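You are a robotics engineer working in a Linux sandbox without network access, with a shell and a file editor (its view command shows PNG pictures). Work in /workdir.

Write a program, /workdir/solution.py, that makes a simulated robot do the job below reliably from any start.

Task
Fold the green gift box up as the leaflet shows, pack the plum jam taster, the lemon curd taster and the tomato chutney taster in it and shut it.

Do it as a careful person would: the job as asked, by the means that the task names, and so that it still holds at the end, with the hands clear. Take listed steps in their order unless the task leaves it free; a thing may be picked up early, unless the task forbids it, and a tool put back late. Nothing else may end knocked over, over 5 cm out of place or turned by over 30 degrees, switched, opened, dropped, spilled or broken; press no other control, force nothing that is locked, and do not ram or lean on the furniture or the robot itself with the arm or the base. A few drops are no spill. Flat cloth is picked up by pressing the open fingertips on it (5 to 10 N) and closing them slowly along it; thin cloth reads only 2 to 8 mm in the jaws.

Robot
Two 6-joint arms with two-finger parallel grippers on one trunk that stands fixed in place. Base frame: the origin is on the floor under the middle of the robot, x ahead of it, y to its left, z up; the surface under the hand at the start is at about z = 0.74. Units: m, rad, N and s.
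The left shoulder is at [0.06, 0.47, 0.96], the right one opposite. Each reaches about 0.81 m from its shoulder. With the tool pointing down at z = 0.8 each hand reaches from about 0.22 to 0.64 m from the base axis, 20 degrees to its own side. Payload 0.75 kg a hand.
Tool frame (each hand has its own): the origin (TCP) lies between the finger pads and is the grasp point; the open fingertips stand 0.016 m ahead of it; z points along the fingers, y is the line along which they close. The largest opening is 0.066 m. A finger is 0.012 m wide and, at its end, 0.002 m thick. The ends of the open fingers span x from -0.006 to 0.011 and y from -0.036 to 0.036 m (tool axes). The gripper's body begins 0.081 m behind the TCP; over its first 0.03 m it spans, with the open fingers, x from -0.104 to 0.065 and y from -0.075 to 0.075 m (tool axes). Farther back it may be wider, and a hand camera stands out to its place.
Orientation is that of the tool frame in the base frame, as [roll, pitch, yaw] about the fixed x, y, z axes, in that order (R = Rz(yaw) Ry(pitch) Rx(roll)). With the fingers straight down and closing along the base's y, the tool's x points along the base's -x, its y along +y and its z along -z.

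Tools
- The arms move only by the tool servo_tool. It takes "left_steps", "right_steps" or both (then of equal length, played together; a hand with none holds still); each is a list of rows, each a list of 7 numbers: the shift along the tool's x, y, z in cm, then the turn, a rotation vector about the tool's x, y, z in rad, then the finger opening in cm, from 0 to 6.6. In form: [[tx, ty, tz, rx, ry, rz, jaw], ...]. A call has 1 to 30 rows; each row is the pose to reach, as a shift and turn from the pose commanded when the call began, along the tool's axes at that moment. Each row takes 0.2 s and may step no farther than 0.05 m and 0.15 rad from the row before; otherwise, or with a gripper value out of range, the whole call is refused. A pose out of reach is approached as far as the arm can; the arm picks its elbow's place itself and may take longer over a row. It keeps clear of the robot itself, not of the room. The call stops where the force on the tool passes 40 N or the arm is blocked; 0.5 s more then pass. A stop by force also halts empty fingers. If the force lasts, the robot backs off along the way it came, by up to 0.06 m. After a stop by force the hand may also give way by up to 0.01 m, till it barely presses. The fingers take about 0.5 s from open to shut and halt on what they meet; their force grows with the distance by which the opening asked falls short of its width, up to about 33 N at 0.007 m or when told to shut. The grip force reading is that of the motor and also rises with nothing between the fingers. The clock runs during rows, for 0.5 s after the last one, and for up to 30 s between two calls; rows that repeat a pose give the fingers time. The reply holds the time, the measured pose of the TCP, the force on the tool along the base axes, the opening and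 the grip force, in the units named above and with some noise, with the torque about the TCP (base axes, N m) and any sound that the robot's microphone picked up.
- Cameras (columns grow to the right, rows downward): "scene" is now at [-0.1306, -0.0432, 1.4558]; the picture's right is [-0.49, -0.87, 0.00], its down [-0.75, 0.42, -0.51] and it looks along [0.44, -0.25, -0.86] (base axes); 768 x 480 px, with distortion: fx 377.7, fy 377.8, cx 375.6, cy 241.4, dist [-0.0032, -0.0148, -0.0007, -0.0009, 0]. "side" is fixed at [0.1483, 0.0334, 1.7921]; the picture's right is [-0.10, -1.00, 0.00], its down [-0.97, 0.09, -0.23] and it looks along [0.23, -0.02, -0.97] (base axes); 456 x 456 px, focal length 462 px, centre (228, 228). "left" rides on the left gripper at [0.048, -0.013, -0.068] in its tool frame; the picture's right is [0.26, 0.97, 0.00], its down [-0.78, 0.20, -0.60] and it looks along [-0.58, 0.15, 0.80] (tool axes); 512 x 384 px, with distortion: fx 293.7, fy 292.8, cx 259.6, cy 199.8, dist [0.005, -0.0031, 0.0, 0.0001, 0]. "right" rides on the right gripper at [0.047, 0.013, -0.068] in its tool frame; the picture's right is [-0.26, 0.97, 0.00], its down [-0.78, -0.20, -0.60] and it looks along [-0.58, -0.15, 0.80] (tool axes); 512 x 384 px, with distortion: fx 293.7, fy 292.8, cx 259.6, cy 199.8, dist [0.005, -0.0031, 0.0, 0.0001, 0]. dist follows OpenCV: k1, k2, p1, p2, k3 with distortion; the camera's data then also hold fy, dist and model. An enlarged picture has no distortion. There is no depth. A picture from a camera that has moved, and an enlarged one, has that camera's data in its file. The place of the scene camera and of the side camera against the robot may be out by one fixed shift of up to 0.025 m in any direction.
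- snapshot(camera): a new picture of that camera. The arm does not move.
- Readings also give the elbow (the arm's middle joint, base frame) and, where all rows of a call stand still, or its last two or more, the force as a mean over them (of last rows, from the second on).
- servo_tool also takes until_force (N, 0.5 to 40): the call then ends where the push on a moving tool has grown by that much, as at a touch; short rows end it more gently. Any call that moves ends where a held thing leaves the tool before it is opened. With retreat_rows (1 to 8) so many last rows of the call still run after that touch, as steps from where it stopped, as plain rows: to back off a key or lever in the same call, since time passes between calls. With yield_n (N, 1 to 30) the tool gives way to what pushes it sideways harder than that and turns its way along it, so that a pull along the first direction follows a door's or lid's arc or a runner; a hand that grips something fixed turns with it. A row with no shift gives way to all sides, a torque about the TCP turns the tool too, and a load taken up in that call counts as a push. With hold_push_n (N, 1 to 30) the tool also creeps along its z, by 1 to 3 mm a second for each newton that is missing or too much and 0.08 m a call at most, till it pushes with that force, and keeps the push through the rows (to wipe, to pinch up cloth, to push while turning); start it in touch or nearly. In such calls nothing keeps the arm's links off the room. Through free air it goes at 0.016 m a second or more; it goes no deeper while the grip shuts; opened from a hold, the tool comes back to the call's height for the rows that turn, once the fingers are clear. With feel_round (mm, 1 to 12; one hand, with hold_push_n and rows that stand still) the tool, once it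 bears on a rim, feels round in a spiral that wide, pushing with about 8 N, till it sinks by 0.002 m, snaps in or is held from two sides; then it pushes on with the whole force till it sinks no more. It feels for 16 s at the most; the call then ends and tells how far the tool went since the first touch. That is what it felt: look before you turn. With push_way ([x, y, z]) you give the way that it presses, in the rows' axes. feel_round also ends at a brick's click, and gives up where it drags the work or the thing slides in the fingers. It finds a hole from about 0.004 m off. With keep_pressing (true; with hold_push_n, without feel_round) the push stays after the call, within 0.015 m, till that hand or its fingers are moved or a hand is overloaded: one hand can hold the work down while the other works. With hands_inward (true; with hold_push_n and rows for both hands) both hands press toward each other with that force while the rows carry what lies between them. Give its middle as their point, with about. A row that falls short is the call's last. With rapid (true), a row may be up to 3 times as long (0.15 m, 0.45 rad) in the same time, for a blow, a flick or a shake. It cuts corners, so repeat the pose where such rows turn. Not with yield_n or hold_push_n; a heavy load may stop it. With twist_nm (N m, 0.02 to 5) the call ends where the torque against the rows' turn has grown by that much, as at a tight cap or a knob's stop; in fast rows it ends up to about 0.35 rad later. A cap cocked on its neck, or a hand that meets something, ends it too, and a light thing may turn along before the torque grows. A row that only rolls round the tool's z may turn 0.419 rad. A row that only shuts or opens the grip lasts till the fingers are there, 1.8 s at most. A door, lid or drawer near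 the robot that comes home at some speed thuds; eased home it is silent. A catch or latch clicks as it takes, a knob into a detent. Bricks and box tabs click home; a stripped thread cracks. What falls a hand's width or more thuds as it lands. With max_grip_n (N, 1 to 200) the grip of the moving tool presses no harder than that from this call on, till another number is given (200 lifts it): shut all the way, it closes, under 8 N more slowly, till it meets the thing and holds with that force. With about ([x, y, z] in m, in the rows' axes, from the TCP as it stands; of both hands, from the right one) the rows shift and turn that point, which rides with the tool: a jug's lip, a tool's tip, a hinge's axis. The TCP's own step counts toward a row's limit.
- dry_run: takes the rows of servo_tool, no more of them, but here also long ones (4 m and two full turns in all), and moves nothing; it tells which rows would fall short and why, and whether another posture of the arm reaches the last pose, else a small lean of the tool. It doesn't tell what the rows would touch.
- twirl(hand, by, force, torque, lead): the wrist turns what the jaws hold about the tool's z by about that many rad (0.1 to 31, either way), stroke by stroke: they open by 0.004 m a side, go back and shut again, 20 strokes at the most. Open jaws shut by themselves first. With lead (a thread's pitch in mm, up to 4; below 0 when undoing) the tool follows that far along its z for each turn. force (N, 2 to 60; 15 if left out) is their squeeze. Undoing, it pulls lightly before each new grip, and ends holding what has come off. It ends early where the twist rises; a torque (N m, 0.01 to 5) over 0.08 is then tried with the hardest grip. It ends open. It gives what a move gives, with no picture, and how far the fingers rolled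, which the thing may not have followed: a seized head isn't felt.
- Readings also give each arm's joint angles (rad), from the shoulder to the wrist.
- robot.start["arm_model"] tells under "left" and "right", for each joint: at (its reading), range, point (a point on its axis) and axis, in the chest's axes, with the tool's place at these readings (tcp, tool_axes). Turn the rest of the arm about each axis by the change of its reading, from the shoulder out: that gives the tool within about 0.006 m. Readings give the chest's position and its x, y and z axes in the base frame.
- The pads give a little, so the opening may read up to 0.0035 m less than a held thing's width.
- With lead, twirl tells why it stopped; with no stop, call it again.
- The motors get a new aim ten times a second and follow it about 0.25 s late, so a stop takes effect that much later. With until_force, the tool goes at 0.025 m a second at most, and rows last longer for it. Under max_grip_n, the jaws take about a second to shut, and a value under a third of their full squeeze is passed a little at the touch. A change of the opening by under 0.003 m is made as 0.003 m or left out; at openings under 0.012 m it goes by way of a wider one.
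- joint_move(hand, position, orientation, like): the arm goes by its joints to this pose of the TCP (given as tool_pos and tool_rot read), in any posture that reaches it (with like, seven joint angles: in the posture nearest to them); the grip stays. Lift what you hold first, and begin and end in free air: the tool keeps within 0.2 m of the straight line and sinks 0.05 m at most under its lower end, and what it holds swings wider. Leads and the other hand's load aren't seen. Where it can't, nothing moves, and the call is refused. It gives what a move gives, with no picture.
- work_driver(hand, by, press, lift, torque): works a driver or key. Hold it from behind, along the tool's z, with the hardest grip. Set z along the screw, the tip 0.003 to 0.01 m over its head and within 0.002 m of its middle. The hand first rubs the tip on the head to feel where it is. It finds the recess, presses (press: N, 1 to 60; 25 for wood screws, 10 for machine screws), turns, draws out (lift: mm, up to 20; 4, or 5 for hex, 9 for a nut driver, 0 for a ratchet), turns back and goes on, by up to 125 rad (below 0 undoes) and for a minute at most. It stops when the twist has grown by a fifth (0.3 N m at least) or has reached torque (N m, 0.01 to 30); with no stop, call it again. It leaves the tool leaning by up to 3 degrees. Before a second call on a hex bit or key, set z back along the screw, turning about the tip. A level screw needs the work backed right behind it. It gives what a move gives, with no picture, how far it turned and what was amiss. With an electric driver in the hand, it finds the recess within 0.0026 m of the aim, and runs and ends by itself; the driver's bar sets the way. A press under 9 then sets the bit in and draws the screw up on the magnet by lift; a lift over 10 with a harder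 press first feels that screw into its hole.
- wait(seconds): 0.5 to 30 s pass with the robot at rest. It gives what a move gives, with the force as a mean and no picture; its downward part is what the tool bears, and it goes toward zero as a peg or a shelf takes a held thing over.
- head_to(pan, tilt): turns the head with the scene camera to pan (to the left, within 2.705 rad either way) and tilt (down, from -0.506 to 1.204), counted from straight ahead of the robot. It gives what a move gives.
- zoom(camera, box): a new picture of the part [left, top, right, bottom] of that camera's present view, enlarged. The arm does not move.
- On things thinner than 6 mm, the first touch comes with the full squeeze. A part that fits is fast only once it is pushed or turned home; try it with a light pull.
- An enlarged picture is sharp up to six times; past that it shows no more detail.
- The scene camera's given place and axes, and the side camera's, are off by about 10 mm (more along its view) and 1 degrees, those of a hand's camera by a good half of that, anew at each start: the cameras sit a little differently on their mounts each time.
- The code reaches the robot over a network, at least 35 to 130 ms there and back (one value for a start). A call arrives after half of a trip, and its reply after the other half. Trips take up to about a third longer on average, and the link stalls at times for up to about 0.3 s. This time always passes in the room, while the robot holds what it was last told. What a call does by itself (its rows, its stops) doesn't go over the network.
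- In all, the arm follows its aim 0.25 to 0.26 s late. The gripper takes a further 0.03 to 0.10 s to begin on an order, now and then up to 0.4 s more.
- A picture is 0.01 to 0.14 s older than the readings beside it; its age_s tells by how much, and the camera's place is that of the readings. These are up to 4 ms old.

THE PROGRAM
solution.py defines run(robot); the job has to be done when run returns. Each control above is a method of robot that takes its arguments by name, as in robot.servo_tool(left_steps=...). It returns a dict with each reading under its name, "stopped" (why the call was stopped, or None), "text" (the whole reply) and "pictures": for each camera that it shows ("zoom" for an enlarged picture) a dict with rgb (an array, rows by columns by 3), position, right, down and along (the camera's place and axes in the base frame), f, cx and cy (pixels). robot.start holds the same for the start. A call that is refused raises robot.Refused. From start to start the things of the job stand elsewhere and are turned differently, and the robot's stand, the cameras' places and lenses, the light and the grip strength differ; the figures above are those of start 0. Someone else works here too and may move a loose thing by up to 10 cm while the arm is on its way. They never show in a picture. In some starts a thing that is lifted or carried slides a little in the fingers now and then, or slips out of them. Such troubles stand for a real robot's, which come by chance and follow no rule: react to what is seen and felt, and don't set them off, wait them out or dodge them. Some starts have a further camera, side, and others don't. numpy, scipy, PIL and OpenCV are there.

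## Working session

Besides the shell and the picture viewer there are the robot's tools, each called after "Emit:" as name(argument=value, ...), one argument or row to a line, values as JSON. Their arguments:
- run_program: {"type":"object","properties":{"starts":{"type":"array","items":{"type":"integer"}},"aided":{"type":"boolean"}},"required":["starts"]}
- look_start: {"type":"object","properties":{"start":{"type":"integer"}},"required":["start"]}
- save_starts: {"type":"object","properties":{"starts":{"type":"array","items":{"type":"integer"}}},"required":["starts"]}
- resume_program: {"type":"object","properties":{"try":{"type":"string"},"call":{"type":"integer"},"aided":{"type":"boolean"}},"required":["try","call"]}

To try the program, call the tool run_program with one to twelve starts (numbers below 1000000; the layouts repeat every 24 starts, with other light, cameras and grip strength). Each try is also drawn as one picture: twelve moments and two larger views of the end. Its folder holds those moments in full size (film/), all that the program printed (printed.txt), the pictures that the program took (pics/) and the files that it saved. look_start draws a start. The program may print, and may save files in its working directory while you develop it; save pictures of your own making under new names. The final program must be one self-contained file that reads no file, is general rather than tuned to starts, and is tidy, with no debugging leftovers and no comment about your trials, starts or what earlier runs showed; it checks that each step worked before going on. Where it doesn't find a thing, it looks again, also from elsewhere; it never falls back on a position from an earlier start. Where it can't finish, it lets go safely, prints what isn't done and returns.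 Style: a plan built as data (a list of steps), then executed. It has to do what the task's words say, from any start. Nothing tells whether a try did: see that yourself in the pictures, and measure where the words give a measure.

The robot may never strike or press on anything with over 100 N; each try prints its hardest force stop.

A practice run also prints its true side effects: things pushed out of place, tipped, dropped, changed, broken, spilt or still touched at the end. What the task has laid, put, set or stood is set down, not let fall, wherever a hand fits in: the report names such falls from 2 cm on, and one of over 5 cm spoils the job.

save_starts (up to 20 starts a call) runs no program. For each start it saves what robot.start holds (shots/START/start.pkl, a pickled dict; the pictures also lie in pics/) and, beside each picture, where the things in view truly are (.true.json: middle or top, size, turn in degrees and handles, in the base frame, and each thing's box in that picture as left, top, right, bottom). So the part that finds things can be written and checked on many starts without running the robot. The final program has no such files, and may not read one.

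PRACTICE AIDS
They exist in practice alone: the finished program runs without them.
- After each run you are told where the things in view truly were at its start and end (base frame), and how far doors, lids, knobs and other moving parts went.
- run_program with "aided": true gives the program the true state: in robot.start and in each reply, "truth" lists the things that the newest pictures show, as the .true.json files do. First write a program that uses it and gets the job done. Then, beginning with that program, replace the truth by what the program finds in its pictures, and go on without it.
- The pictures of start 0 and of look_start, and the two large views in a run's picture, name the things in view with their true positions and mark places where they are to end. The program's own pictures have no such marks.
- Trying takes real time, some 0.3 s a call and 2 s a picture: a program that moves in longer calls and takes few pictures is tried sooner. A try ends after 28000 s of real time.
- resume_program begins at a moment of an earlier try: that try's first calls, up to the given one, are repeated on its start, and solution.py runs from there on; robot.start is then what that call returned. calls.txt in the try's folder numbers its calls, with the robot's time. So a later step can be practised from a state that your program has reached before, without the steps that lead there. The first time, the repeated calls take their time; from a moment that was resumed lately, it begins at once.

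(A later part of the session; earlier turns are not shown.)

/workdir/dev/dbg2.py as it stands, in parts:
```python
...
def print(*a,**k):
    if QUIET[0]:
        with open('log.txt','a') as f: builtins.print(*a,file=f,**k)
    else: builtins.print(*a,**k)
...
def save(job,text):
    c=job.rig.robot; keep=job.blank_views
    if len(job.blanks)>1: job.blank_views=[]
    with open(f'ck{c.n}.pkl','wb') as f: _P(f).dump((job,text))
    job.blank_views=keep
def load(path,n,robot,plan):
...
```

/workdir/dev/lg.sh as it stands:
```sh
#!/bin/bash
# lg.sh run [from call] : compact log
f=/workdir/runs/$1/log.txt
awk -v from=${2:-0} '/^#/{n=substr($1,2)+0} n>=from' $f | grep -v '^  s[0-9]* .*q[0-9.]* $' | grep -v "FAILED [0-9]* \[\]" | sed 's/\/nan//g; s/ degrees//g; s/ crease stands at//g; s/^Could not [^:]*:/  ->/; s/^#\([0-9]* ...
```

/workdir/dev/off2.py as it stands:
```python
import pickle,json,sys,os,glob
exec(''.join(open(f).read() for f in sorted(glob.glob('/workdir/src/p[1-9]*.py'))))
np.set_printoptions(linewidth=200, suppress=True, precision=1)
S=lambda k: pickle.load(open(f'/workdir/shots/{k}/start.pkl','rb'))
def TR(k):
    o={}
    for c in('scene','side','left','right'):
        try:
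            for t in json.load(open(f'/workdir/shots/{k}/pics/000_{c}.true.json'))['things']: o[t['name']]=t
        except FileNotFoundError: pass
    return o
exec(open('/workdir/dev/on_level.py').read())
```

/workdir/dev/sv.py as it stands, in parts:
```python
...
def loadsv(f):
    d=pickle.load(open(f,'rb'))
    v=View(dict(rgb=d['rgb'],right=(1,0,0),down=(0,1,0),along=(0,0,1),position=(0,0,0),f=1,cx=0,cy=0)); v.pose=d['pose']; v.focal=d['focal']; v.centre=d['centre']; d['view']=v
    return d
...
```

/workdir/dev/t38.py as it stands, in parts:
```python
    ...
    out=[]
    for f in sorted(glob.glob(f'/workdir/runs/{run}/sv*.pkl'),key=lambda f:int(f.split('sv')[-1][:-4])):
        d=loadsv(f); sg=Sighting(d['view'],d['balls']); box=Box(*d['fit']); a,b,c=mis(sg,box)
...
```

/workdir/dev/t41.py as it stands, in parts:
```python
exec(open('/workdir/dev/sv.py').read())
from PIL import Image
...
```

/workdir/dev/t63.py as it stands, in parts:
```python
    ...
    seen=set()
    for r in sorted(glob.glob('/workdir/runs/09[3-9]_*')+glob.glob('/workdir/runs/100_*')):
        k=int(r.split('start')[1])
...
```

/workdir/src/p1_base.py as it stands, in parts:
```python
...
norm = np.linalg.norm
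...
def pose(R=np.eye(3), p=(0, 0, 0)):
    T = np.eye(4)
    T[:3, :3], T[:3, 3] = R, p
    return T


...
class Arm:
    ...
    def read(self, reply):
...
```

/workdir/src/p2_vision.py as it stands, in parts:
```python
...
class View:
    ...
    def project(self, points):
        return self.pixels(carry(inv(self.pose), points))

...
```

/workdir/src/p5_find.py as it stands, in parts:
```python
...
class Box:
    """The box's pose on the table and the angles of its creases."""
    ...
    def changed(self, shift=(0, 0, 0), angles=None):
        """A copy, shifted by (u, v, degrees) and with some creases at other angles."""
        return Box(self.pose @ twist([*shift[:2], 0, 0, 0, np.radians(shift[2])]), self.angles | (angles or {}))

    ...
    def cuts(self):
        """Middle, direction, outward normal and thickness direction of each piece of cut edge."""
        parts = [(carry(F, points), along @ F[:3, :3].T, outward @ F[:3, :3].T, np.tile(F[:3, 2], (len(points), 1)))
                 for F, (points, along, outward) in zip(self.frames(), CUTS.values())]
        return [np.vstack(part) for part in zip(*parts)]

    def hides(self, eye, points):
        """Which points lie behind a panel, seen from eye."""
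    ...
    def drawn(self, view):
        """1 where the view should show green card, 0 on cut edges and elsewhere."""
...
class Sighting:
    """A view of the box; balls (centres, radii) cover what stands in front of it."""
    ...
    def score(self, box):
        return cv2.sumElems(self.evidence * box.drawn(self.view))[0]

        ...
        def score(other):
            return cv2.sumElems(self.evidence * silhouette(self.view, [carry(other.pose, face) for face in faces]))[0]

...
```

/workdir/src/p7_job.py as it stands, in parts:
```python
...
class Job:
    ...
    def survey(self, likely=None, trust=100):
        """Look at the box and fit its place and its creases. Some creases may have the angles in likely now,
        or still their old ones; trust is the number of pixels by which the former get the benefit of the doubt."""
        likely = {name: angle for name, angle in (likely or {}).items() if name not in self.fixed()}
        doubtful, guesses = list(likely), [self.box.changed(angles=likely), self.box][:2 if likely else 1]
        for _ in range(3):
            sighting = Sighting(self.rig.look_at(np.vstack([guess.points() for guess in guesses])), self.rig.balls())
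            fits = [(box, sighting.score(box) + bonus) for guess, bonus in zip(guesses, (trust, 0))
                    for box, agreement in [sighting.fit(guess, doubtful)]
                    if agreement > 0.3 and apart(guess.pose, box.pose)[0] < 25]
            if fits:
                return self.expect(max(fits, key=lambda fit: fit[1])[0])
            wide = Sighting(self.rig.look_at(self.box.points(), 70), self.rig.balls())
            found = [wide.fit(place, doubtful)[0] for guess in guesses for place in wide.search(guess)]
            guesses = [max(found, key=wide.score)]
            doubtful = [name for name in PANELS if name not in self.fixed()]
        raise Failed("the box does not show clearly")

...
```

```bash
cd /workdir && cat dev/tr.sh dev/tq.sh | head -20; dev/tr.sh 101_start16 654 668 170; echo; dev/tr.sh 101_start3 753 766 170; grep -h "HEARD 6[56]\|HEARD 7[56]" runs/101_start16/log.txt runs/101_start3/log.txt
```

```text
#!/bin/bash
awk -v a=$2 -v b=$3 '$1>=a && $1<=b' /workdir/runs/$1/trace.txt | sed 's/^\([0-9]*\) \([a-z_]\{1,8\}\)[a-z_]*:[0-9]*/\1 \2/; s/ p0,0,0//g; s/-0\([, ]\)/0\1/g' | cut -c1-${4:-140}
#!/bin/bash
dev/tr.sh $1 $2 $3 300 | sed 's/ [LR]|F[0-9]* m[-0-9,]*//; s/ box[-0-9,]*//' | cut -c1-${4:-120}
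654 grasp_ja R[-165,-226,27] m-0.4,-0.6,0.5 F1,0,2 w58 box-5,-4,1,-1
655 grasp_ja R[-165,-226,27] m-0.6,-0.8,0.2 F-1,-1,6 w42 box-5,-4,1,-1
656 carry_ja R[-165,-226,109] m-0.1,0.1,-32.8 F-1,0,-2 w30 box-5,-4,1,-1
657 restore R[-165,-226,109] m1.0,0.2,-32.3 F1,1,0 w30 box-5,-4,1,-1
658 restore R[-165,-226,109] m0.8,0.1,-32.5 F-2,-1,0 w30 box-5,-4,1,-1
659 restore R[-164,-226,77] m0.1,0.1,0.1 F-1,0,-1 w30 box-5,-4,1,-1
660 withdraw R[-182,-208,183] m0.5,1.6,0.6 F1,0,-3 w66 box-5,-4,1,-1
661 withdraw box-5,-4,1,-1
666 carry_ja R[-391,-444,310] m223.3,217.2,-198.8 F-2,0,0 w66 box-6,-4,1,-1
667 grasp_ja R[-163,-225,97] m0.3,0.6,0.2 F2,0,2 w58 box-6,-4,1,-1

753 grasp_ja R[-215,-364,27] m1.2,0.4,0.5 F-1,0,1 w58 box2,-9,1,-1
754 grasp_ja R[-215,-364,27] m1.1,0.4,0.6 F-1,0,0 w42 box2,-9,1,-1 l[-223,-366,24]
755 carry_ja R[-215,-364,109] m0.8,1.6,-18.0 F0,0,-3 w30 box2,-9,1,-1 l[-219,-356,24]
756 restore R[-215,-364,109] m0.6,1.8,-17.9 F0,0,0 w30 box2,-9,1,-1
757 restore R[-215,-364,109] m0.3,2.0,-18.1 F-1,0,-1 w30 box2,-9,1,-1
758 restore R[-214,-362,91] m0.0,-0.0,0.0 F-1,0,0 w30 box2,-9,1,-1
759 withdraw R[-235,-348,197] m1.2,1.0,-0.2 F0,0,-1 w66 box2,-9,1,-1
760 withdraw box2,-9,1,-1
765 carry_ja R[-389,-449,305] m177.9,95.9,-189.1 F1,0,1 w66 box2,-9,1,-1
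766 grasp_ja R[-209,-352,97] m0.2,0.8,-0.4 F0,1,2 w58 box2,-9,1,-1
```

```bash
cd /workdir && dev/tr.sh 101_start5 434 472 150; echo; dev/tr.sh 101_start12 558 575 150
```

```text
435 lift_rim L|F29 m1,0,0 R[62,-716,304] m-101.3,401.0,-91.1 F-1,-3,-1 w55 box4,-1,1,-0
436 lift_rim L|F28 m1,0,0 R[-40,-315,213] m44.5,106.7,-98.7 F-3,-6,0 w55 box4,-1,1,-0
437 feel_tab L|F30 m1,0,0 R[5,-201,11] m0.6,-1.4,-0.7 F0,-1,0 w64 box4,-1,1,-0
438 feel_tab L|F29 m1,0,0 R[5,-201,11] m0.0,0.0,-0.5 F1,2,-2 w64 box4,-1,1,-0
439 feel_tab L|F27 m1,0,0 R[5,-201,3] m-1.8,-2.5,0.0 F-3,-8,6 w64 box4,-1,1,-0
440 feel_tab L|F25 m1,0,0 R[5,-201,0] m-1.7,-2.3,2.6 F-2,-7,10 w64 box4,-1,1,-0
441 seat L|F30 m1,0,0 R[5,-200,6] m-0.3,0.6,-0.0 F1,0,-2 w64 box4,-1,1,-0
442 seat L|F28 m1,0,0 R[5,-194,3] m0.5,-0.1,0.2 p0,5,0 F0,-10,4 w66 box4,-1,1,-0
443 lift_rim L|F29 m1,0,0 R[5,-191,26] m0.5,-0.6,-2.9 p0,5,-2 F1,-7,-1 w65 box5,0,1,0 riw=8 rwt=8
444 lift_rim L|F29 m1,0,0 R[5,-191,26] m0.8,0.1,-0.9 p0,5,-2 F1,-7,0 w65 box5,0,1,-0
445 lift_rim L|F29 m1,0,0 R[5,-200,11] m-1.3,0.9,0.1 F3,5,-2 w64 box5,0,1,0 riw=0 rwt=0
446 seat L|F29 m1,0,0 R[5,-200,6] m-0.4,0.7,0.4 F0,0,1 w64 box5,0,1,-0
447 seat L|F27 m1,0,0 R[5,-194,3] m0.3,-0.1,-0.7 p0,4,0 F-2,-9,4 w65 box5,0,1,-0
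448 lift_rim L|F29 m1,0,0 R[5,-189,22] m0.2,-5.7,-7.8 p0,3,-1 F0,-7,-2 w65 box5,0,1,0 row=2
449 lift_rim L|F30 m2,2,0 R[5,-155,59] m4.6,0.1,7.5 p0,1,-2 F-3,-11,9 w64 box6,2,1,1 riw=62 rwt=6 row=-0
450 lift_rim L|F29 m2,2,0 R[5,-155,59] m4.5,1.1,8.2 p0,1,-2 F-2,-9,9 w64 box6,2,1,1 riw=63
451 lift_rim L|F29 m2,2,0 R[5,-202,95] m0.5,0.5,0.4 F2,1,-2 w64 box6,2,1,1 riw=32 rwt=0
452 perform L|F29 m2,2,0 R[5,-202,95] m-47.7,-112.6,77.8 F2,3,1 w64 box6,2,1,1
453 perform L|F29 m2,2,0 box6,2,1,1
455 raise_si L|F28 m2,2,0 R[51,-719,308] m-46.1,457.8,-220.9 F0,0,0 w64 box4,-1,1,-0
456 raise_si L|F27 m2,2,0 R[5,-245,8] m0.6,-0.9,-0.1 F-1,-3,1 w0 box4,-1,1,-0
457 raise_si L|F28 m2,2,0 R[5,-245,8] m0.4,-0.4,-0.4 F-3,-3,1 w0 box4,-1,1,-0
458 raise_si L|F28 m2,2,0 R[5,-221,8] m0.5,0.6,0.7 F-2,-4,2 w0 box4,-1,1,-0
459 raise_si L|F28 m2,2,0 R[5,-207,43] m0.3,0.8,0.8 F1,1,-2 w0 box4,-1,1,0 riw=38 rwt=3 row=5
460 raise_si L|F30 m2,2,0 R[5,-180,78] m0.1,-0.6,-2.4 p0,-1,0 F-1,-1,-3 w8 box4,-1,1,0 riw=51 rwt=7 row=18
461 raise_si L|F27 m2,2,0 R[5,-180,78] m-0.2,2.0,3.4 p-1,-2,2 F1,2,-3 w8 box4,-1,1,0 riw=33 rwt=0 row=2
462 raise_si L|F28 m2,2,0 R[5,-180,78] m-0.2,3.5,5.2 p-1,-2,1 F1,2,-2 w8 box4,-1,1,-0
463 raise_si L|F28 m2,2,0 R[5,-180,78] m-0.8,1.9,3.5 p-1,-4,-1 F1,2,-1 w8 box4,-1,1,-0
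464 raise_si L|F28 m2,2,0 R[5,-149,93] m-0.3,-6.0,-8.4 p-1,-4,-2 F-2,-4,1 w35 box4,-1,1,-0
465 raise_si L|F27 m2,2,0 R[5,-149,93] m-0.7,-1.3,-3.9 p0,-1,-1 F-2,-3,0 w35 box4,-1,1,-0
466 raise_si L|F28 m2,2,0 R[5,-149,93] m0.7,1.1,-1.2 p0,-1,1 F0,-1,1 w35 box4,-1,1,-0
467 raise_si L|F27 m2,2,0 R[5,-110,89] m-0.3,-0.1,1.2 p-2,-5,3 F-2,-4,1 w55 box4,-1,1,-0
468 raise_si L|F27 m2,2,0 R[5,-96,84] m-0.2,0.0,0.3 p-1,-3,2 F-2,-5,2 w58 box4,-1,1,-0
469 raise_si L|F28 m2,2,0 R[5,-96,84] m-0.4,1.0,0.4 p-1,-3,2 F-1,-3,1 w58 box4,-1,1,-0
470 raise_si L|F28 m2,2,0 R[5,-200,155] m-1.0,0.3,-0.2 F1,1,-3 w32 box4,-1,1,-0
471 perform L|F29 m2,2,0 box4,-1,1,-0

559 raise_si L|F26 m1,2,-1 R[68,-712,308] m-63.8,452.4,-219.8 F0,-1,1 w64 box3,-2,1,0
560 raise_si L|F27 m1,2,-1 R[5,-245,8] m-0.9,-0.7,-0.8 F-1,-2,1 w0 box3,-2,1,0
561 raise_si L|F28 m1,2,-1 R[5,-245,8] m-0.6,1.5,0.3 F-2,-2,2 w0 box3,-2,1,0
562 raise_si L|F28 m1,2,-1 R[5,-245,8] m-0.1,-0.0,-0.7 F0,1,-3 w0 box3,-2,1,0
563 raise_si L|F27 m1,2,-1 R[5,-221,8] m1.0,-0.9,-0.1 F-1,-3,2 w0 box3,-2,1,0
564 raise_si L|F28 m1,2,-1 R[5,-207,43] m1.3,-0.2,0.1 F0,0,-2 w0 box3,-2,1,0 riw=36 rwt=2 row=5
565 raise_si L|F26 m1,2,-1 R[5,-180,78] m0.6,-0.6,-0.6 p0,0,0 F-1,-1,-3 w10 box3,-2,1,0 riw=50 rwt=8 row=19
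566 raise_si L|F28 m1,2,-1 R[5,-149,93] m-1.9,1.8,2.2 p0,0,0 F-1,-2,0 w35 box3,-2,1,0 riw=31 rwt=0 row=3
567 raise_si L|F27 m1,2,-1 R[5,-149,93] m-1.6,1.2,-0.0 p0,-1,0 F-1,-3,2 w35 box3,-2,1,0
568 raise_si L|F27 m1,2,-1 R[5,-149,93] m-1.5,0.9,-0.3 p0,-2,0 F-1,-1,1 w35 box3,-2,1,0
569 raise_si L|F27 m1,2,-1 R[5,-110,89] m4.0,-2.7,-1.8 p-1,-3,1 F-3,-4,1 w55 box3,-2,1,0
570 raise_si L|F28 m1,2,-1 R[5,-110,89] m-0.1,0.4,0.1 p-1,-2,1 F-1,-5,1 w55 box3,-2,1,0
571 raise_si L|F27 m1,2,-1 R[5,-96,84] m-0.1,0.0,0.1 p-1,-2,1 F-3,-5,1 w58 box3,-2,1,0
572 raise_si L|F27 m1,2,-1 R[5,-96,84] m-0.5,1.4,0.4 p-1,-2,1 F-2,-4,1 w58 box3,-2,1,0
573 raise_si L|F28 m1,2,-1 R[5,-200,155] m0.0,-0.9,-0.7 F0,0,-3 w29 box3,-2,1,0
574 perform L|F28 m1,2,-1 box3,-2,1,0
```

```bash
cd /workdir && for r in 101_start9 101_start16 101_start10 101_start1 101_start3; do echo == $r; grep " raise_side" runs/$r/trace.txt | grep "[rl][oi]w=\|wt=" | sed 's/ [LR]|F[0-9]* m[-0-9,]*//; s/ box[-0-9,]*//; s/raise_side_wall:[0-9]*//; s/ m[-0-9.,]* p[-0-9,]* F[-0-9,]*//' | tr '\n' ';' | sed 's/\[5,/[/g; s/  / /g'; echo; dev/lg.sh $r | grep -A1 "lift rim\|#.* raise .* side" | grep "^  s" | cut -c1-80; done
```

```text
== 101_start9
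462 R[-207,43] w0 riw=13 rwt=19 row=10;463 R[-180,78] w10 riw=17 rwt=24 row=26;465 R[-149,93] w35 row=50;466 R[-110,89] w55 row=77;467 R[-96,84] w59 riw=15 rwt=22 row=86;470 R[-200,155] w32 riw=9 rwt=13;608 L[221,8] w0 low=4;609 L[207,43] w0 liw=11 lwt=11 low=13;611 L[207,43] w0 liw=14 lwt=15 low=10;612 L[180,78] w10 liw=19 lwt=22 low=27;613 L[149,93] w35 liw=15 lwt=17 low=56;616 L[110,89] w55 low=80;618 L[96,84] w58 liw=13 lwt=15 low=90;620 L[200,155] w29 liw=8;
  s456 err[4 2]0 q0.64 row=2/1 riw=14 rwt=5
  s472 err[4 2]0 q0.64 row=49/48
  s602 err[4 2]1 q0.62 liw=13 lwt=5 low=4
  s622 err[5 2]1 q0.66 low=50
== 101_start16
431 R[-207,43] w0 riw=12 rwt=12 row=13;432 R[-207,43] w0 riw=13 rwt=14;433 R[-180,78] w9 riw=15 rwt=16 row=32;434 R[-180,78] w9 row=34;435 R[-149,93] w35 riw=13 rwt=14 row=58;436 R[-110,89] w54 row=84 rbe=87;437 R[-96,84] w57 row=91 rbe=93;439 R[-200,155] w29 riw=6 rwt=7 rbe=85 rfe=95;553 L[221,8] w0 low=8;554 L[207,43] w0 liw=7 lwt=9 low=17;555 L[180,78] w9 liw=12 lwt=15 low=34;556 L[149,93] w34 liw=10 lwt=13 low=59;557 L[110,89] w55 low=85;558 L[96,84] w58 lwt=14 low=90;560 L[200,155] w31 liw=4;
  s425 err[-1  7]1 q0.60 row=4/5 riw=6 rwt=7
  s441 err[-1  7]1 q0.63 row=51/51
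  s520 err[2 7]1 q0.71 riw=90/98 rwt=90/81
  s562 err[2 6]1 q0.72 riw=90/98 rwt=90/81 low=50/50
== 101_start10
474 R[-207,43] w0 riw=23 rwt=8 row=10;475 R[-180,78] w8 riw=29 rwt=12 row=28 fw=86;476 R[-149,93] w35 rfe=81 row=51 fw=84;478 R[-149,93] w35 row=53;479 R[-110,89] w55 rfe=88 riw=26 rwt=10 row=79;480 R[-96,84] w58 rfe=89 row=88;484 R[-200,155] w29 riw=17 rwt=4;620 L[221,8] w0 low=1;621 L[207,43] w0 liw=17 lwt=12 low=10;622 L[207,43] w0 liw=18;623 L[180,78] w9 liw=24 lwt=19 low=26;624 L[149,93] w35 liw=22 lwt=17 low=52;625 L[110,89] w55 liw=19 lwt=14 low=80;626 L[96,84] w58 lbe=89 low=89;628 L[200,155] w29 liw=11;
  s470 err[-3  0]0 q0.64 rfe=93/75 row=1/1 riw=9 rwt=9
  s487 err[-2  1]0 q0.65 row=49/49
  s615 err[-3  0]-0 q0.67 liw=13 lwt=4 low=2
  s630 err[-3  0]-0 q0.74 low=50
== 101_start1
527 R[-207,43] w0 rwt=19 riw=13 row=8;528 R[-180,78] w10 fw=87 rwt=27 riw=18 row=24;529 R[-180,78] w10 rwt=25 riw=16 row=27;530 R[-149,93] w35 rfe=82 fw=84 rwt=23 row=53;532 R[-149,93] w35 riw=14;534 R[-110,89] w55 rfe=87 rwt=21 row=78 rbe=86;537 R[-96,84] w58 rfe=89 riw=12 row=87 rbe=89;538 R[-96,84] w58 rwt=19;539 R[-200,155] w32 rwt=12 riw=8 rbe=83;660 L[221,8] w0 low=6;661 L[207,43] w0 liw=9 lwt=11 low=15;662 L[180,78] w12 liw=15 lwt=18 low=33;663 L[149,93] w35 liw=13 lwt=15 low=58;664 L[110,89] w55 liw=11 lwt=13 low=83;665 L[96,84] w58 lwt=15 low=90;666 L[96,84] w58 liw=12;667 L[200,155] w29 liw=6;
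  s520 err[10 -4]-1 q0.72 rfe=93/75 row=1/0 riw=9 rwt=9
  s541 err[ 9 -4]-1 q0.75 row=50/49
  s622 err[ 8 -4]-1 q0.74 rwt=90/81 riw=90/98
  s669 err[ 8 -4]-1 q0.72 rwt=90/81 riw=90/98 low=50
== 101_start3
475 R[-207,43] w0 riw=16 rwt=15 row=8;477 R[-207,43] w0 riw=17 rwt=17;479 R[-180,78] w9 riw=23 rwt=25 row=21;480 R[-180,78] w9 riw=20 rwt=22 row=27;483 R[-149,93] w35 fw=84 rfe=81 row=49;484 R[-149,93] w35 row=52;485 R[-110,89] w55 riw=16 rwt=18 rfe=88 row=80;488 R[-110,89] w55 riw=15 rwt=16;489 R[-96,84] w58 row=87 rbe=89;491 R[-96,84] w58 rfe=89 row=89;493 R[-200,155] w32 riw=10 rwt=10 rbe=87;624 L[221,8] w0 low=2;625 L[207,43] w0 liw=15 lwt=12 low=11;626 L[207,43] w0 liw=16;627 L[180,78] w9 liw=22 lwt=20 low=28;628 L[149,93] w35 liw=19 lwt=17 low=54;629 L[110,89] w55 liw=16 lwt=15 low=81;630 L[96,84] w58 low=89;633 L[200,155] w29 liw=10;
  s470 err[-10   5]1 q0.70 rfe=94/76 row=1/0 riw=9 rwt=6
  s495 err[-10   5]1 q0.72 row=51/50
  s618 err[-8  6]1 q0.67 liw=9 lwt=6 low=3
  s635 err[-7  6]2 q0.66 low=51
```

```bash
cd /workdir && dev/lg.sh 101_start12 280 | head -22; dev/lg.sh 101_start1 270 | head -12; cat dev/sv.py; python3 dev/sv.py 2,700 101_start13:292,296
```

```text
#294 fold left back ear in
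  s322 err[-3  2]-0 q0.74 lbe=13/11
  -> left back ear 13.
  s326 err[-3  2]0 q0.79 lfe=96/95 lbe=13/11
#326 fold left back ear in (try 2)
  s386 err[-3  2]-1 q0.75 lbe=17/11
  -> left back ear 17.
  s390 err[-2  2]-0 q0.80 lfe=96/95 lbe=12/11
#390 fold left back ear in (try 3)
  s433 err[-3  2]-0 q0.74 lbe=90/89
#433 fold right front ear in
  s503 err[-3  1]-0 q0.81 rfe=94/92
#503 fold right back ear in
  s538 err[-3  2]0 q0.81 rbe=85/84
#538 lift rim of right side wall
  s558 err[-3  2]-0 q0.82 row=1/0 riw=18 rwt=9
#558 raise right side wall
  s575 err[-3  3]-0 q0.81 row=4/3
  -> right outer 4.
  s578 err[-3  2]0 q0.78 riw=22 rwt=9 row=3
#578 raise right side wall (try 2)
  s603 err[-3  2]-0 q0.67 row=29/8
#272 raise front wall
  s296 err[ 9 -6]-0 q0.60 rfe=-1/-14 fw=58/88
  -> front 58.
  s300 err[ 9 -6]-0 q0.70 fw=88/88 lfe=-5/-9
#300 fold left front ear in
  s303 err[ 9 -6]-0 q0.65 rfe=-5/-14
  s321 err[ 9 -6]-1 q0.70 rfe=-3/-14
  s331 err[ 9 -6]-1 q0.68 rfe=-4/-14
  s354 err[ 9 -6]-0 q0.66 rfe=-4/-14 lfe=93/93
#354 fold left back ear in
  s382 err[ 9 -5]-1 q0.55 rfe=-3/-14 lbe=90/89
#382 fold right front ear in
exec(open('/workdir/dev/off2.py').read())
def loadsv(f):
    d=pickle.load(open(f,'rb'))
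    v=View(dict(rgb=d['rgb'],right=(1,0,0),down=(0,1,0),along=(0,0,1),position=(0,0,0),f=1,cx=0,cy=0)); v.pose=d['pose']; v.focal=d['focal']; v.centre=d['centre']; d['view']=v
    return d
def overlay(d,box,w=500):
    v=d['view']; im=np.ascontiguousarray(v.rgb.copy())
    for F,p in zip(box.frames(),PANELS.values()):
        cv2.polylines(im,[np.int32(16*v.project(carry(F,np.insert(p.outline,2,CARD/2,1))))],True,(255,255,0),1,cv2.LINE_AA,4)
    return cv2.resize(im,(w,w*im.shape[0]//im.shape[1]),interpolation=cv2.INTER_AREA)
def show(files,cols=3,w=500,draw=True):
    from PIL import Image
    T=[]
    for f in files:
        d=loadsv(f); im=overlay(d,Box(*d['fit']),w) if draw else cv2.resize(d['rgb'],(w,w*d['rgb'].shape[0]//d['rgb'].shape[1]),interpolation=cv2.INTER_AREA)
        cv2.putText(im,f.split('runs/')[-1][:-4],(3,14),0,0.45,(255,255,255)); T.append(im[:w*5//8-1])
    while len(T)%cols: T.append(0*T[0])
    Image.fromarray(np.vstack([np.hstack(T[i:i+cols]) for i in range(0,len(T),cols)])).save('/tmp/m.png')
if __name__=='__main__' and sys.argv[0].endswith('sv.py'):
    o=sys.argv[1].split(','); show([f'/workdir/runs/{a.split(":")[0]}/sv{n}.pkl' for a in sys.argv[2:] for n in a.split(':')[1].split(',')],int(o[0]),int(o[1]),len(o)<3)
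```

View /tmp/m.png

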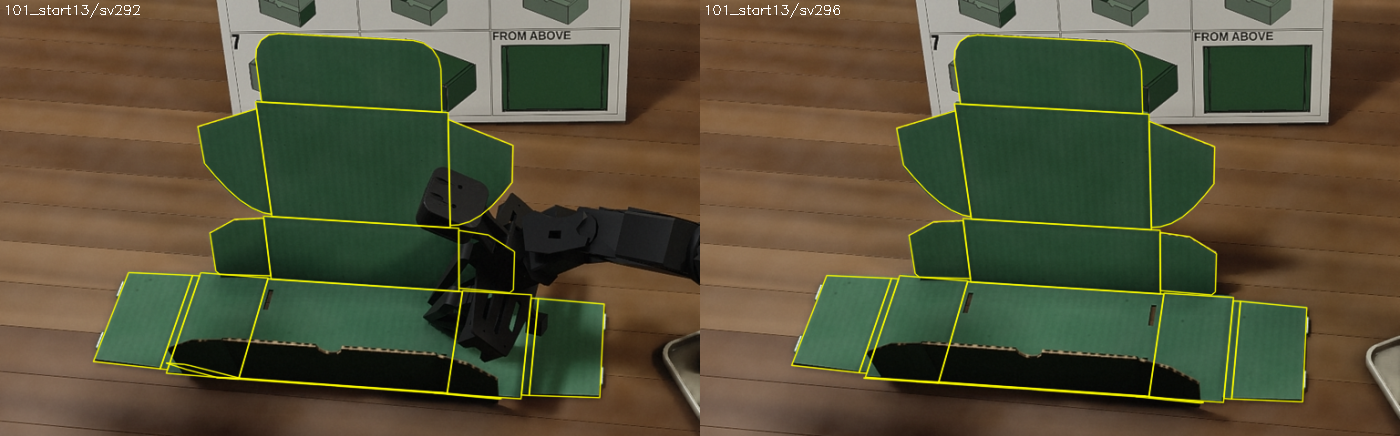

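```bash
cd /workdir && dev/tq.sh 101_start12 294 322 130 | cut -d' ' -f1,3-; echo; dev/lg.sh 101_start12 200 | head -14; echo;  dev/tq.sh 101_start12 394 430 130 | cut -d' ' -f1,3- | grep "lbe\|bw"
```

```text
295 L[-52,287,311] m105.0,-119.5,-155.4 F0,1,2 w55
296 L[56,160,45] m-0.3,1.0,-0.2 F-2,0,2 w64
297 L[56,160,45] m0.5,1.1,-1.2 F0,0,-2 w64
298 L[56,160,45] m1.5,-0.1,-0.1 F1,1,-3 w64
299 L[56,160,45] m-0.9,-0.4,0.3 F2,1,-3 w64
300 L[56,136,45] m-0.0,-0.0,0.1 F2,1,-3 w64
301 L[23,134,53] m0.2,0.1,-0.1 F3,2,-4 w64 lbe=24
302 L[8,128,57] m-0.2,0.1,0.8 p0,0,0 F1,1,-3 w64 lbe=11 bw=74
303 L[-2,114,59] m-0.4,0.5,-1.0 p0,0,0 F2,1,-2 w64
304 L[-6,96,60] m0.2,-0.2,-0.5 p0,0,0 F2,1,-2 w64
305 L[-4,80,60] m0.4,0.6,1.2 p0,0,0 F0,1,0 w64 lfe=113 fw=82
306 L[-4,80,60] m0.2,0.6,0.2 p0,0,0 F0,1,0 w64
307 L[65,148,49] m-1.6,0.1,-0.2 F-2,-1,1 w44
308 L[65,148,49] m-0.2,0.2,0.2 F-2,0,2 w44
309 L[65,110,49] m-0.7,-0.1,0.7 F2,1,-4 w44 lfe=95
310 L[62,92,49] m-0.8,-0.7,0.4 p0,0,-1 F2,1,-3 w47
311 L[58,74,50] m0.6,1.8,-0.9 p1,0,-1 F1,1,-3 w40
312 L[58,74,50] m0.6,1.8,-0.9 p1,-1,-1 F2,3,-4 w40
313 L[58,74,50] m0.7,1.7,-0.8 p1,-1,0 F0,3,-3 w40
314 L[58,74,50] m0.7,1.7,-0.8 p0,-1,0 F1,3,-5 w40
315 L[56,74,50] m1.5,1.3,-0.3 p0,-2,1 F3,2,-5 w14 llw=-5 bw=87
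316 L[56,74,50] m-0.1,-1.1,1.7 p0,-2,1 F3,1,-2 w13 llw=-1 bw=89
317 L[56,74,50] m-0.1,-1.3,2.0 p0,-2,0 F2,1,-2 w13
318 L[56,74,50] m-0.1,-1.4,1.8 p0,-1,-1 F3,2,-1 w13
319 L[56,74,50] m-0.7,-1.5,1.8 p0,-1,-1 F2,1,-2 w14
320 L[49,161,165] m1.7,0.4,0.3 F0,-2,-2 w55 llw=1 bw=75
321

#228 lift front wall
  s239 err[-2  2]-0 q0.76 fw=51/50 lfe=13
#239 raise front wall
  s268 err[-4  2]-0 q0.72 fw=87/87 rfe=-2/-12
#268 fold left front ear in
  s294 err[-3  2]-0 q0.73 lfe=97/95
#294 fold left back ear in
  s322 err[-3  2]-0 q0.74 lbe=13/11
  -> left back ear 13.
  s326 err[-3  2]0 q0.79 lfe=96/95 lbe=13/11
#326 fold left back ear in (try 2)
  s386 err[-3  2]-1 q0.75 lbe=17/11
  -> left back ear 17.
  s390 err[-2  2]-0 q0.80 lfe=96/95 lbe=12/11

411 L[23,134,53] m2.6,0.4,0.1 F3,0,-3 w66 lbe=18
412 L[23,134,53] m0.7,0.3,-0.1 p-1,0,0 F2,2,-3 w66 lbe=20
413 L[8,128,57] m0.3,1.3,-0.1 p-1,0,1 F2,3,-3 w66 lbe=34 bw=80
414 L[-2,114,59] m0.0,1.2,0.1 p-1,0,1 F3,2,-3 w66 lbe=49 bw=87
415 L[-6,96,60] m-0.8,0.4,-0.1 p-1,-1,0 F2,2,-3 w66 lbe=77
416 L[-4,80,60] m-1.5,-0.9,-1.1 p-1,-1,0 F1,1,0 w66 lfe=117 lbe=102 bw=70
419 L[65,148,49] m0.7,-0.7,0.9 F-2,-1,1 w44 lbe=57
423 L[65,110,49] m0.2,-0.6,-0.4 F2,1,-4 w44 lfe=95 lbe=66
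424 L[62,92,49] m-0.3,1.8,-0.6 p0,0,0 F2,1,-3 w48 lbe=89
425 L[58,74,50] m1.3,3.9,-0.7 p0,0,0 F3,3,-3 w41 lbe=112
426 L[58,74,50] m1.4,2.2,-0.6 p0,-1,1 F3,3,-3 w41 lbe=114
428 L[56,74,50] m2.0,1.2,1.6 p0,-2,1 F3,4,-3 w13 t1 lbe=147 llw=-4 bw=86
429 L[56,74,50] m0.5,1.3,0.7 p-1,-2,0 F3,2,-4 w13 llw=-1 bw=88
430 L[56,74,50] m-0.4,0.9,0.7 p-1,-2,0 F2,3,-3 w13 lbe=149
```

```bash
cd /workdir && for r in 101_start9 101_start16 101_start1 101_start3; do for w in "left wing" "right wing"; do a=$(grep "^#.* fold the $w" runs/$r/log.txt | head -1 | sed 's/#\([0-9]*\).*/\1/'); echo "$r $w: $(dev/tq.sh $r $a $((a+34)) 200 | grep "fold_win" | grep 'lw=\| l=' | cut -d' ' -f3- | sed 's/ m[-0-9.,]*//; s/ p[-0-9,]*//; s/ F[-0-9,]* w[0-9]*//' | tr '\n' ';' | cut -c1-420)"; done; done
```

```text
101_start9 left wing: L[13,129,123] llw=7;L[-3,123,122] t1 llw=21;L[-15,108,122] t1 llw=51 fw=90;L[-19,88,122] llw=83;L[-16,70,122] llw=104;L[-16,70,122] llw=107;L[57,144,125] llw=60;L[55,84,125] llw=82;L[55,84,125] llw=85 l=-1;L[53,58,125] llw=132;L[56,58,125] llw=166;L[40,144,124] llw=99;
101_start9 right wing: R[14,-129,124] rlw=7;R[14,-129,124] rlw=9;R[-2,-123,124] rlw=22;R[-2,-123,124] t1 rlw=26;R[-14,-108,124] t1 rlw=56;R[-18,-88,124] rlw=86;R[-18,-88,124] rlw=89;R[-15,-70,124] rlw=112;R[-15,-70,124] rlw=116;R[58,-144,125] rlw=65 bw=91;
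101_start16 left wing: L[11,129,122] llw=8;L[-5,123,121] llw=23;L[-5,123,121] llw=27;L[-17,108,120] llw=55;L[-21,88,120] llw=83;L[-18,70,120] llw=106;L[-18,70,120] llw=108;L[55,144,125] llw=60;L[53,84,125] llw=86 l=-0;L[51,58,124] llw=132;L[54,58,125] llw=165 l=2;L[38,144,124] llw=99;
101_start16 right wing: R[12,-129,124] rlw=7;R[12,-129,124] rlw=9;R[-4,-123,123] rlw=19;R[-4,-123,123] rlw=24;R[-16,-108,123] t1 rlw=56;R[-20,-88,123] rlw=88;R[-20,-88,123] rlw=89;R[-17,-70,123] rlw=114;R[56,-144,125] rlw=63 bw=91;R[54,-84,125] rlw=91 l=-0;
101_start1 left wing: L[12,129,123] llw=7;L[12,129,123] llw=9;L[-4,123,123] llw=21;L[-4,123,123] llw=24;L[-16,108,122] llw=52;L[-20,88,122] llw=85;L[-17,70,122] llw=110;L[56,144,125] llw=60;L[54,84,125] llw=86;L[52,58,125] llw=135 l=-1;L[55,58,125] llw=167;L[39,144,124] llw=98;
101_start1 right wing: R[13,-129,125] rlw=7;R[13,-129,125] rlw=10;R[-3,-123,125] fw=90 rlw=22;R[-3,-123,125] rlw=24;R[-3,-123,125] rlw=27;R[-15,-108,125] t1 rlw=56;R[-19,-88,125] rlw=88;R[-16,-70,125] rlw=114;R[57,-144,125] rlw=63;R[55,-84,125] l=0 rlw=89;
101_start3 left wing: L[12,129,123] llw=8;L[-4,123,122] t1 fw=90 llw=24;L[-16,108,121] t1 llw=54;L[-20,88,121] llw=83;L[-17,70,121] llw=112;L[56,144,125] bw=90 llw=64;L[54,84,125] llw=86 l=-1;L[54,84,125] llw=88;L[52,58,125] llw=133;L[55,58,125] llw=167 l=1;L[39,144,124] llw=98;
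101_start3 right wing: R[13,-129,124] rlw=8;R[13,-129,124] rlw=10;R[-3,-123,124] rlw=22;R[-3,-123,124] rlw=27;R[-15,-108,123] t1 rlw=58;R[-19,-88,123] rlw=85;R[-16,-70,123] rlw=114;R[57,-144,125] rlw=63;R[55,-84,125] rlw=88;R[55,-84,125] rlw=91;R[53,-58,125] l=-1 rlw=135;R[56,-58,125] l=1 rlw=171;R[56,-58,125] rlw=168;
```

```bash
cd /workdir && nproc && cat > dev/t66.py <<'E'
exec(open('/workdir/dev/sv.py').read().split("\nif __name__")[0])
from multiprocessing import Pool
cv2.setNumThreads(1)
def edge_map(sg):
    L=np.log(sg.view.smooth+8)
    g=np.sqrt((cv2.Sobel(L,-1,1,0)**2+cv2.Sobel(L,-1,0,1)**2).sum(-1))/8
    return cv2.dilate(np.float32(g),np.ones((4,4),np.uint8))
def edge_score(sg,E,box,g0=0.12):
    v=sg.view; m,a,o,c=box.cuts(); eye=v.pose[:3,3]
    k=~box.hides(eye,m); px=v.project(m[k]); ln=norm(v.project(m[k]+4*a[k])-px,axis=1)
    e=map_coordinates(E,px.T[::-1],order=1); cl=map_coordinates(sg.clear,px.T[::-1],order=0)
    return np.array([np.sum(ln*cl*(np.clip(e/g,0,1)-0.5)) for g in (0.08,0.16,0.3)])
A=np.arange(-9.0,126,3)
def one(f):
    d=loadsv(f); out=[]
    if d['T'] is None: return out
    sg=Sighting(d['view'],d['balls']); E=edge_map(sg); box=Box(*d['fit'])
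    for n in d['doubtful']:
        if n in d['true']:
            b=box.changed(angles={k:v for k,v in d['true'].items() if abs(v-box.angles[k])>6})
            bs=[b.changed(angles={n:a}) for a in A]
            out.append((f,n,d['true'][n],np.array([sg.score(x) for x in bs]),np.array([edge_score(sg,E,x) for x in bs])))
    return out
if __name__=='__main__':
    fs=[f for r in sorted(glob.glob('/workdir/runs/09[3-9]_*')+glob.glob('/workdir/runs/10[1-9]_*')) for f in glob.glob(r+'/sv*.pkl')]
    with Pool(os.cpu_count()) as p: R=sum(p.map(one,fs,8),[])
    pickle.dump(R,open('/tmp/R66.pkl','wb')); print(len(fs),len(R))
E
time python3 dev/t66.py; cat > dev/t67.py <<'E'
import pickle,numpy as np
R=pickle.load(open('/tmp/R66.pkl','rb')); A=np.arange(-9.0,126,3)
names=sorted({r[1] for r in R})
def margins(w,j):
    o={}
    for f,n,t,s,e in R:
        x=s+w*e[:,j]; near=np.abs(A-t)<=6; far=np.abs(A-t)>15
        if near.any(): o.setdefault(n,[]).append((x[near].max()-x[far].max(),f.split('runs/')[1][:-4],round(t),A[x.argmax()]))
    return o
print(' '*16,*[f'{w},{j}'.rjust(12) for w,j in [(0,0),(4,0),(4,1),(4,2),(10,1),(10,2)]])
M=[margins(w,j) for w,j in [(0,0),(4,0),(4,1),(4,2),(10,1),(10,2)]]
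for n in names:
    print(n.ljust(16),*[f'{sum(x[0]<0 for x in m[n])}/{len(m[n])} {min(m[n])[0]:.0f}'.rjust(12) for m in M])
for n in names: print(n,[(round(x[0]),)+x[1:3]+(int(x[3]),) for x in sorted(M[2][n])[:3] if x[0]<30])
E
python3 dev/t67.py
```

```text
2
1231 540
                          0,0          4,0          4,1          4,2         10,1         10,2
back                0/70 3112    0/70 3718    0/70 3907    0/70 3848    0/70 5112    0/70 5411
flap               6/18 -3311   6/18 -4067   5/18 -4209   5/18 -4287   5/18 -5556   5/18 -5750
front               2/92 -280    1/92 -214    1/92 -188     0/92 216     1/92 -49     0/92 708
left back ear          0/67 8      0/67 31      0/67 30      0/67 26      0/67 62      0/67 52
left front ear      5/42 -119      0/42 39      0/42 68      0/42 82     0/42 259     0/42 310
left inner         23/44 -483   21/44 -423   16/44 -358   17/44 -422   13/44 -279   17/44 -445
left outer          0/45 1487    0/45 1322    0/45 1457    0/45 1590    0/45 1412    0/45 1507
left top            7/32 -281    9/32 -394    3/32 -372    3/32 -374    4/32 -508    3/32 -513
left wing           1/16 -567    1/16 -673    1/16 -596    1/16 -419    1/16 -881    1/16 -385
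lid                  6/15 -68    2/15 -176     2/15 -47     1/15 -11   7/15 -1041    3/15 -679
right back ear        0/23 89     0/23 162     0/23 215     0/23 275     0/23 242     0/23 403
right front ear       0/20 76      0/20 81      0/20 88     0/20 155     0/20 169     0/20 272
right outer        1/48 -1696   1/48 -1668   1/48 -1735   1/48 -1779   1/48 -1795   1/48 -1904
right top             1/7 -83      3/7 -35      1/7 -41      1/7 -76     1/7 -118      1/7 -74
right wing              0/1 0     1/1 -247     1/1 -247     1/1 -218     1/1 -617     1/1 -545
back []
flap [(-4209, '093_start8/sv722', 0, 18), (-2675, '099_start7/sv991', 80, 51), (-2215, '099_start8/sv807', 80, 51)]
front [(-188, '101_start13/sv392', 88, 57)]
left back ear [(30, '093_start22/sv160', 12, 18)]
left front ear []
left inner [(-358, '099_start8/sv674', 94, 21), (-276, '099_start16/sv735', 98, 66), (-247, '099_start7/sv737', 86, 9)]
left outer []
left top [(-372, '093_start8/sv780', 0, 12), (-221, '099_start7/sv737', 93, 57), (-212, '099_start7/sv768', 93, 57)]
left wing [(-596, '099_start7/sv1116', 97, 60)]
lid [(-47, '101_start10/sv927', 91, 57), (-11, '099_start8/sv929', 91, 57), (4, '101_start1/sv996', 91, 99)]
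right back ear []
right front ear []
right outer [(-1735, '101_start12/sv603', 8, 27)]
right top [(-41, '099_start8/sv552', 93, 105)]
right wing [(-247, '099_start7/sv1116', 100, 87)]
real	1m19.687s
user	2m28.748s
sys	0m4.816s
```

```bash
cd /workdir && python3 dev/sv.py 3,480 099_start7:991,1116 099_start8:807 101_start12:603 101_start10:927 101_start1:962; python3 - <<'E'
import pickle,numpy as np
R=pickle.load(open('/tmp/R66.pkl','rb')); A=np.arange(-9.0,126,3)
for f,n,t,s,e in R:
    if n in('flap','lid') : 
        x=s+6*e[:,2]; near=np.abs(A-t)<=6; far=np.abs(A-t)>15
        print(f.split('runs/')[1][:-4],n,round(t),A[s.argmax()],A[x.argmax()],round(x[near].max()-x[far].max()),end=' | ')
E
```

```text
093_start19/sv772 lid 0 3.0 3.0 18693 | 093_start19/sv772 flap 0 0.0 0.0 5692 | 093_start19/sv666 lid 0 3.0 3.0 15694 | 093_start19/sv666 flap 0 0.0 0.0 5888 | 093_start22/sv1023 lid 91 99.0 96.0 97 | 093_start22/sv587 lid 0 3.0 3.0 19785 | 093_start22/sv587 flap 0 -3.0 -3.0 7043 | 093_start22/sv905 flap 79 75.0 75.0 1208 | 093_start8/sv780 lid 33 39.0 39.0 4170 | 093_start8/sv780 flap 0 -9.0 -9.0 0 | 093_start8/sv785 flap 0 -3.0 -3.0 6354 | 093_start8/sv722 lid 29 36.0 36.0 8509 | 093_start8/sv722 flap 0 18.0 18.0 -4774 | 093_start8/sv603 flap 0 6.0 6.0 4518 | 093_start8/sv694 lid 34 36.0 36.0 3352 | 093_start8/sv694 flap 0 -9.0 -9.0 0 | 095_start4/sv623 lid 0 3.0 3.0 10271 | 095_start4/sv623 flap 0 3.0 3.0 3101 | 099_start7/sv1116 lid 91 99.0 99.0 53 | 099_start7/sv1116 flap 88 81.0 114.0 -1097 | 099_start7/sv991 flap 80 48.0 99.0 -2739 | 099_start8/sv807 flap 80 51.0 96.0 -2697 | 099_start8/sv929 lid 91 96.0 57.0 -34 | 101_start1/sv996 lid 91 99.0 99.0 18 | 101_start1/sv878 flap 79 117.0 75.0 945 | 101_start10/sv927 lid 91 96.0 57.0 -161 | 101_start10/sv804 flap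 79 75.0 75.0 1380 | 101_start16/sv883 lid 91 99.0 96.0 57 | 101_start16/sv760 flap 79 48.0 93.0 -2310 | 101_start3/sv982 lid 91 99.0 96.0 61 | 101_start3/sv869 flap 78 117.0 75.0 1236 | 101_start9/sv924 lid 91 99.0 96.0 85 | 101_start9/sv801 flap 79 78.0 78.0 1416 | 
```

View /tmp/m.png

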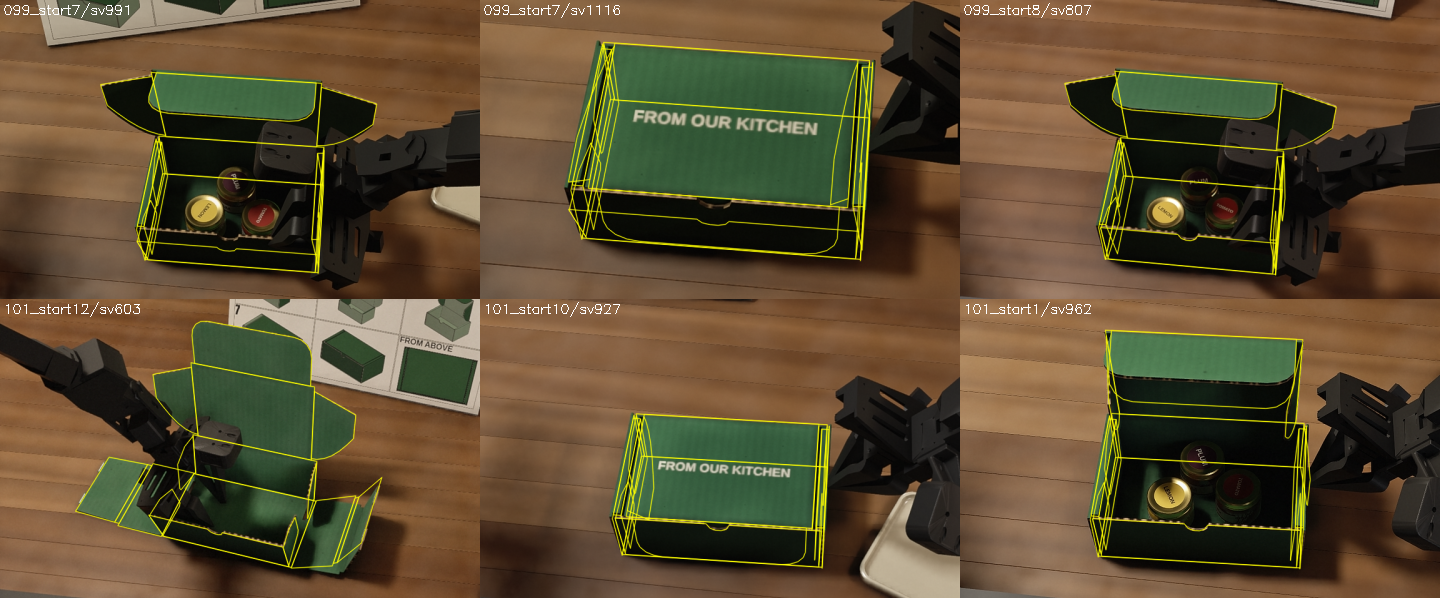

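```bash
cd /workdir && python3 - <<'E'
import pickle,numpy as np
np.set_printoptions(linewidth=220,suppress=True,precision=0)
R=pickle.load(open('/tmp/R66.pkl','rb')); A=np.arange(-9.0,126,3)
print(A[15::2])
for f,n,t,s,e in R:
    if n in('flap','lid') and any(k in f for k in('7/sv991','1/sv878','10/sv927','8/sv929')):
        print(f[-20:],n,t); print((s-s.max())[15::2]); print(e[15::2,2])
E
cat > /tmp/a.py <<'E'
exec(open('/workdir/dev/sv.py').read().split("\nif __name__")[0])
from PIL import Image
d=loadsv('/workdir/runs/099_start7/sv991.pkl'); sg=Sighting(d['view'],d['balls']); print(d['true'],d['fit'][1])
b=Box(*d['fit'])
im=np.hstack([np.uint8(127+127*sg.evidence),255*b.drawn(sg.view),255*b.changed(angles={'flap':50}).drawn(sg.view)])
Image.fromarray(cv2.resize(im,None,fx=0.6,fy=0.6,interpolation=cv2.INTER_AREA)).save('/tmp/m.png')
E
python3 /tmp/a.py
```

```text
[ 36.  42.  48.  54.  60.  66.  72.  78.  84.  90.  96. 102. 108. 114. 120.]
099_start7/sv991.pkl flap 80.1
[-5004. -2138.     0. -2712. -2719. -2690. -2642. -2564. -2475. -2349. -1338. -1451. -1532. -1490. -1263.]
[-55. -50. -47.  60. -24. -19. -15.  -9.  -6.   5. 234. 145.  49.  31.  26.]
099_start8/sv929.pkl lid 90.7
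[-5845.  -488.  -417.  -430. -1313. -1524. -1432.  -188.  -121.   -73.     0.    -5.    -5.    -5.    -5.]
[170. 195. 219. 242. 366. 158. 136. 283. 290. 385. 384. 379. 372. 373. 373.]
101_start1/sv878.pkl flap 79.1
[ -824. -1173. -1201. -1249. -1206. -1147. -1056.  -385.  -731.  -611.  -542.  -460.  -356.  -260.     0.]
[256. 294. 267. 273. 273. 292. 411. 517. 347. 354. 334. 327. 324. 330. 325.]
01_start10/sv927.pkl lid 90.9
[-5727. -1056.  -913.  -668. -1436. -1404. -1381.  -303.  -175.  -103.     0.    -3.    -3.    -3.    -3.]
[158. 199. 235. 259. 232. 143. 131. 252. 266. 352. 348. 329. 323. 323. 328.]
{'right inner': 85.8, 'right top': 93.6, 'right outer': 89.6, 'right back ear': 89.5, 'right front ear': 89.5, 'left front ear': 89.5, 'front': 89.0, 'back': 89.5, 'lid': 0.9, 'right wing': 1.2, 'flap': 80.1} {'floor': np.float64(0.0), 'front': np.float64(78.30862181268039), 'back': np.float64(85.6198572973752), 'lid': np.float64(7.686394026246621), 'flap': np.float64(75.5953026493524), 'left front ear': np.float64(93.51145805664592), 'left back ear': np.float64(90.20616826585074), 'left outer': np.float64(90.80924629539801), 'left top': np.float64(89.8455724798724), 'left inner': np.float64(90.0), 'left wing': np.float64(-1.5486954534014878), 'right front ear': np.float64(90.87297900279259), 'right back ear': np.float64(91.02876978076854), 'right outer': np.float64(92.45208118661145), 'right top': np.float64(96.32763119965486), 'right inner': np.float64(90.02260570528507), 'right wing': np.float64(0.44809434663334724)}
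```

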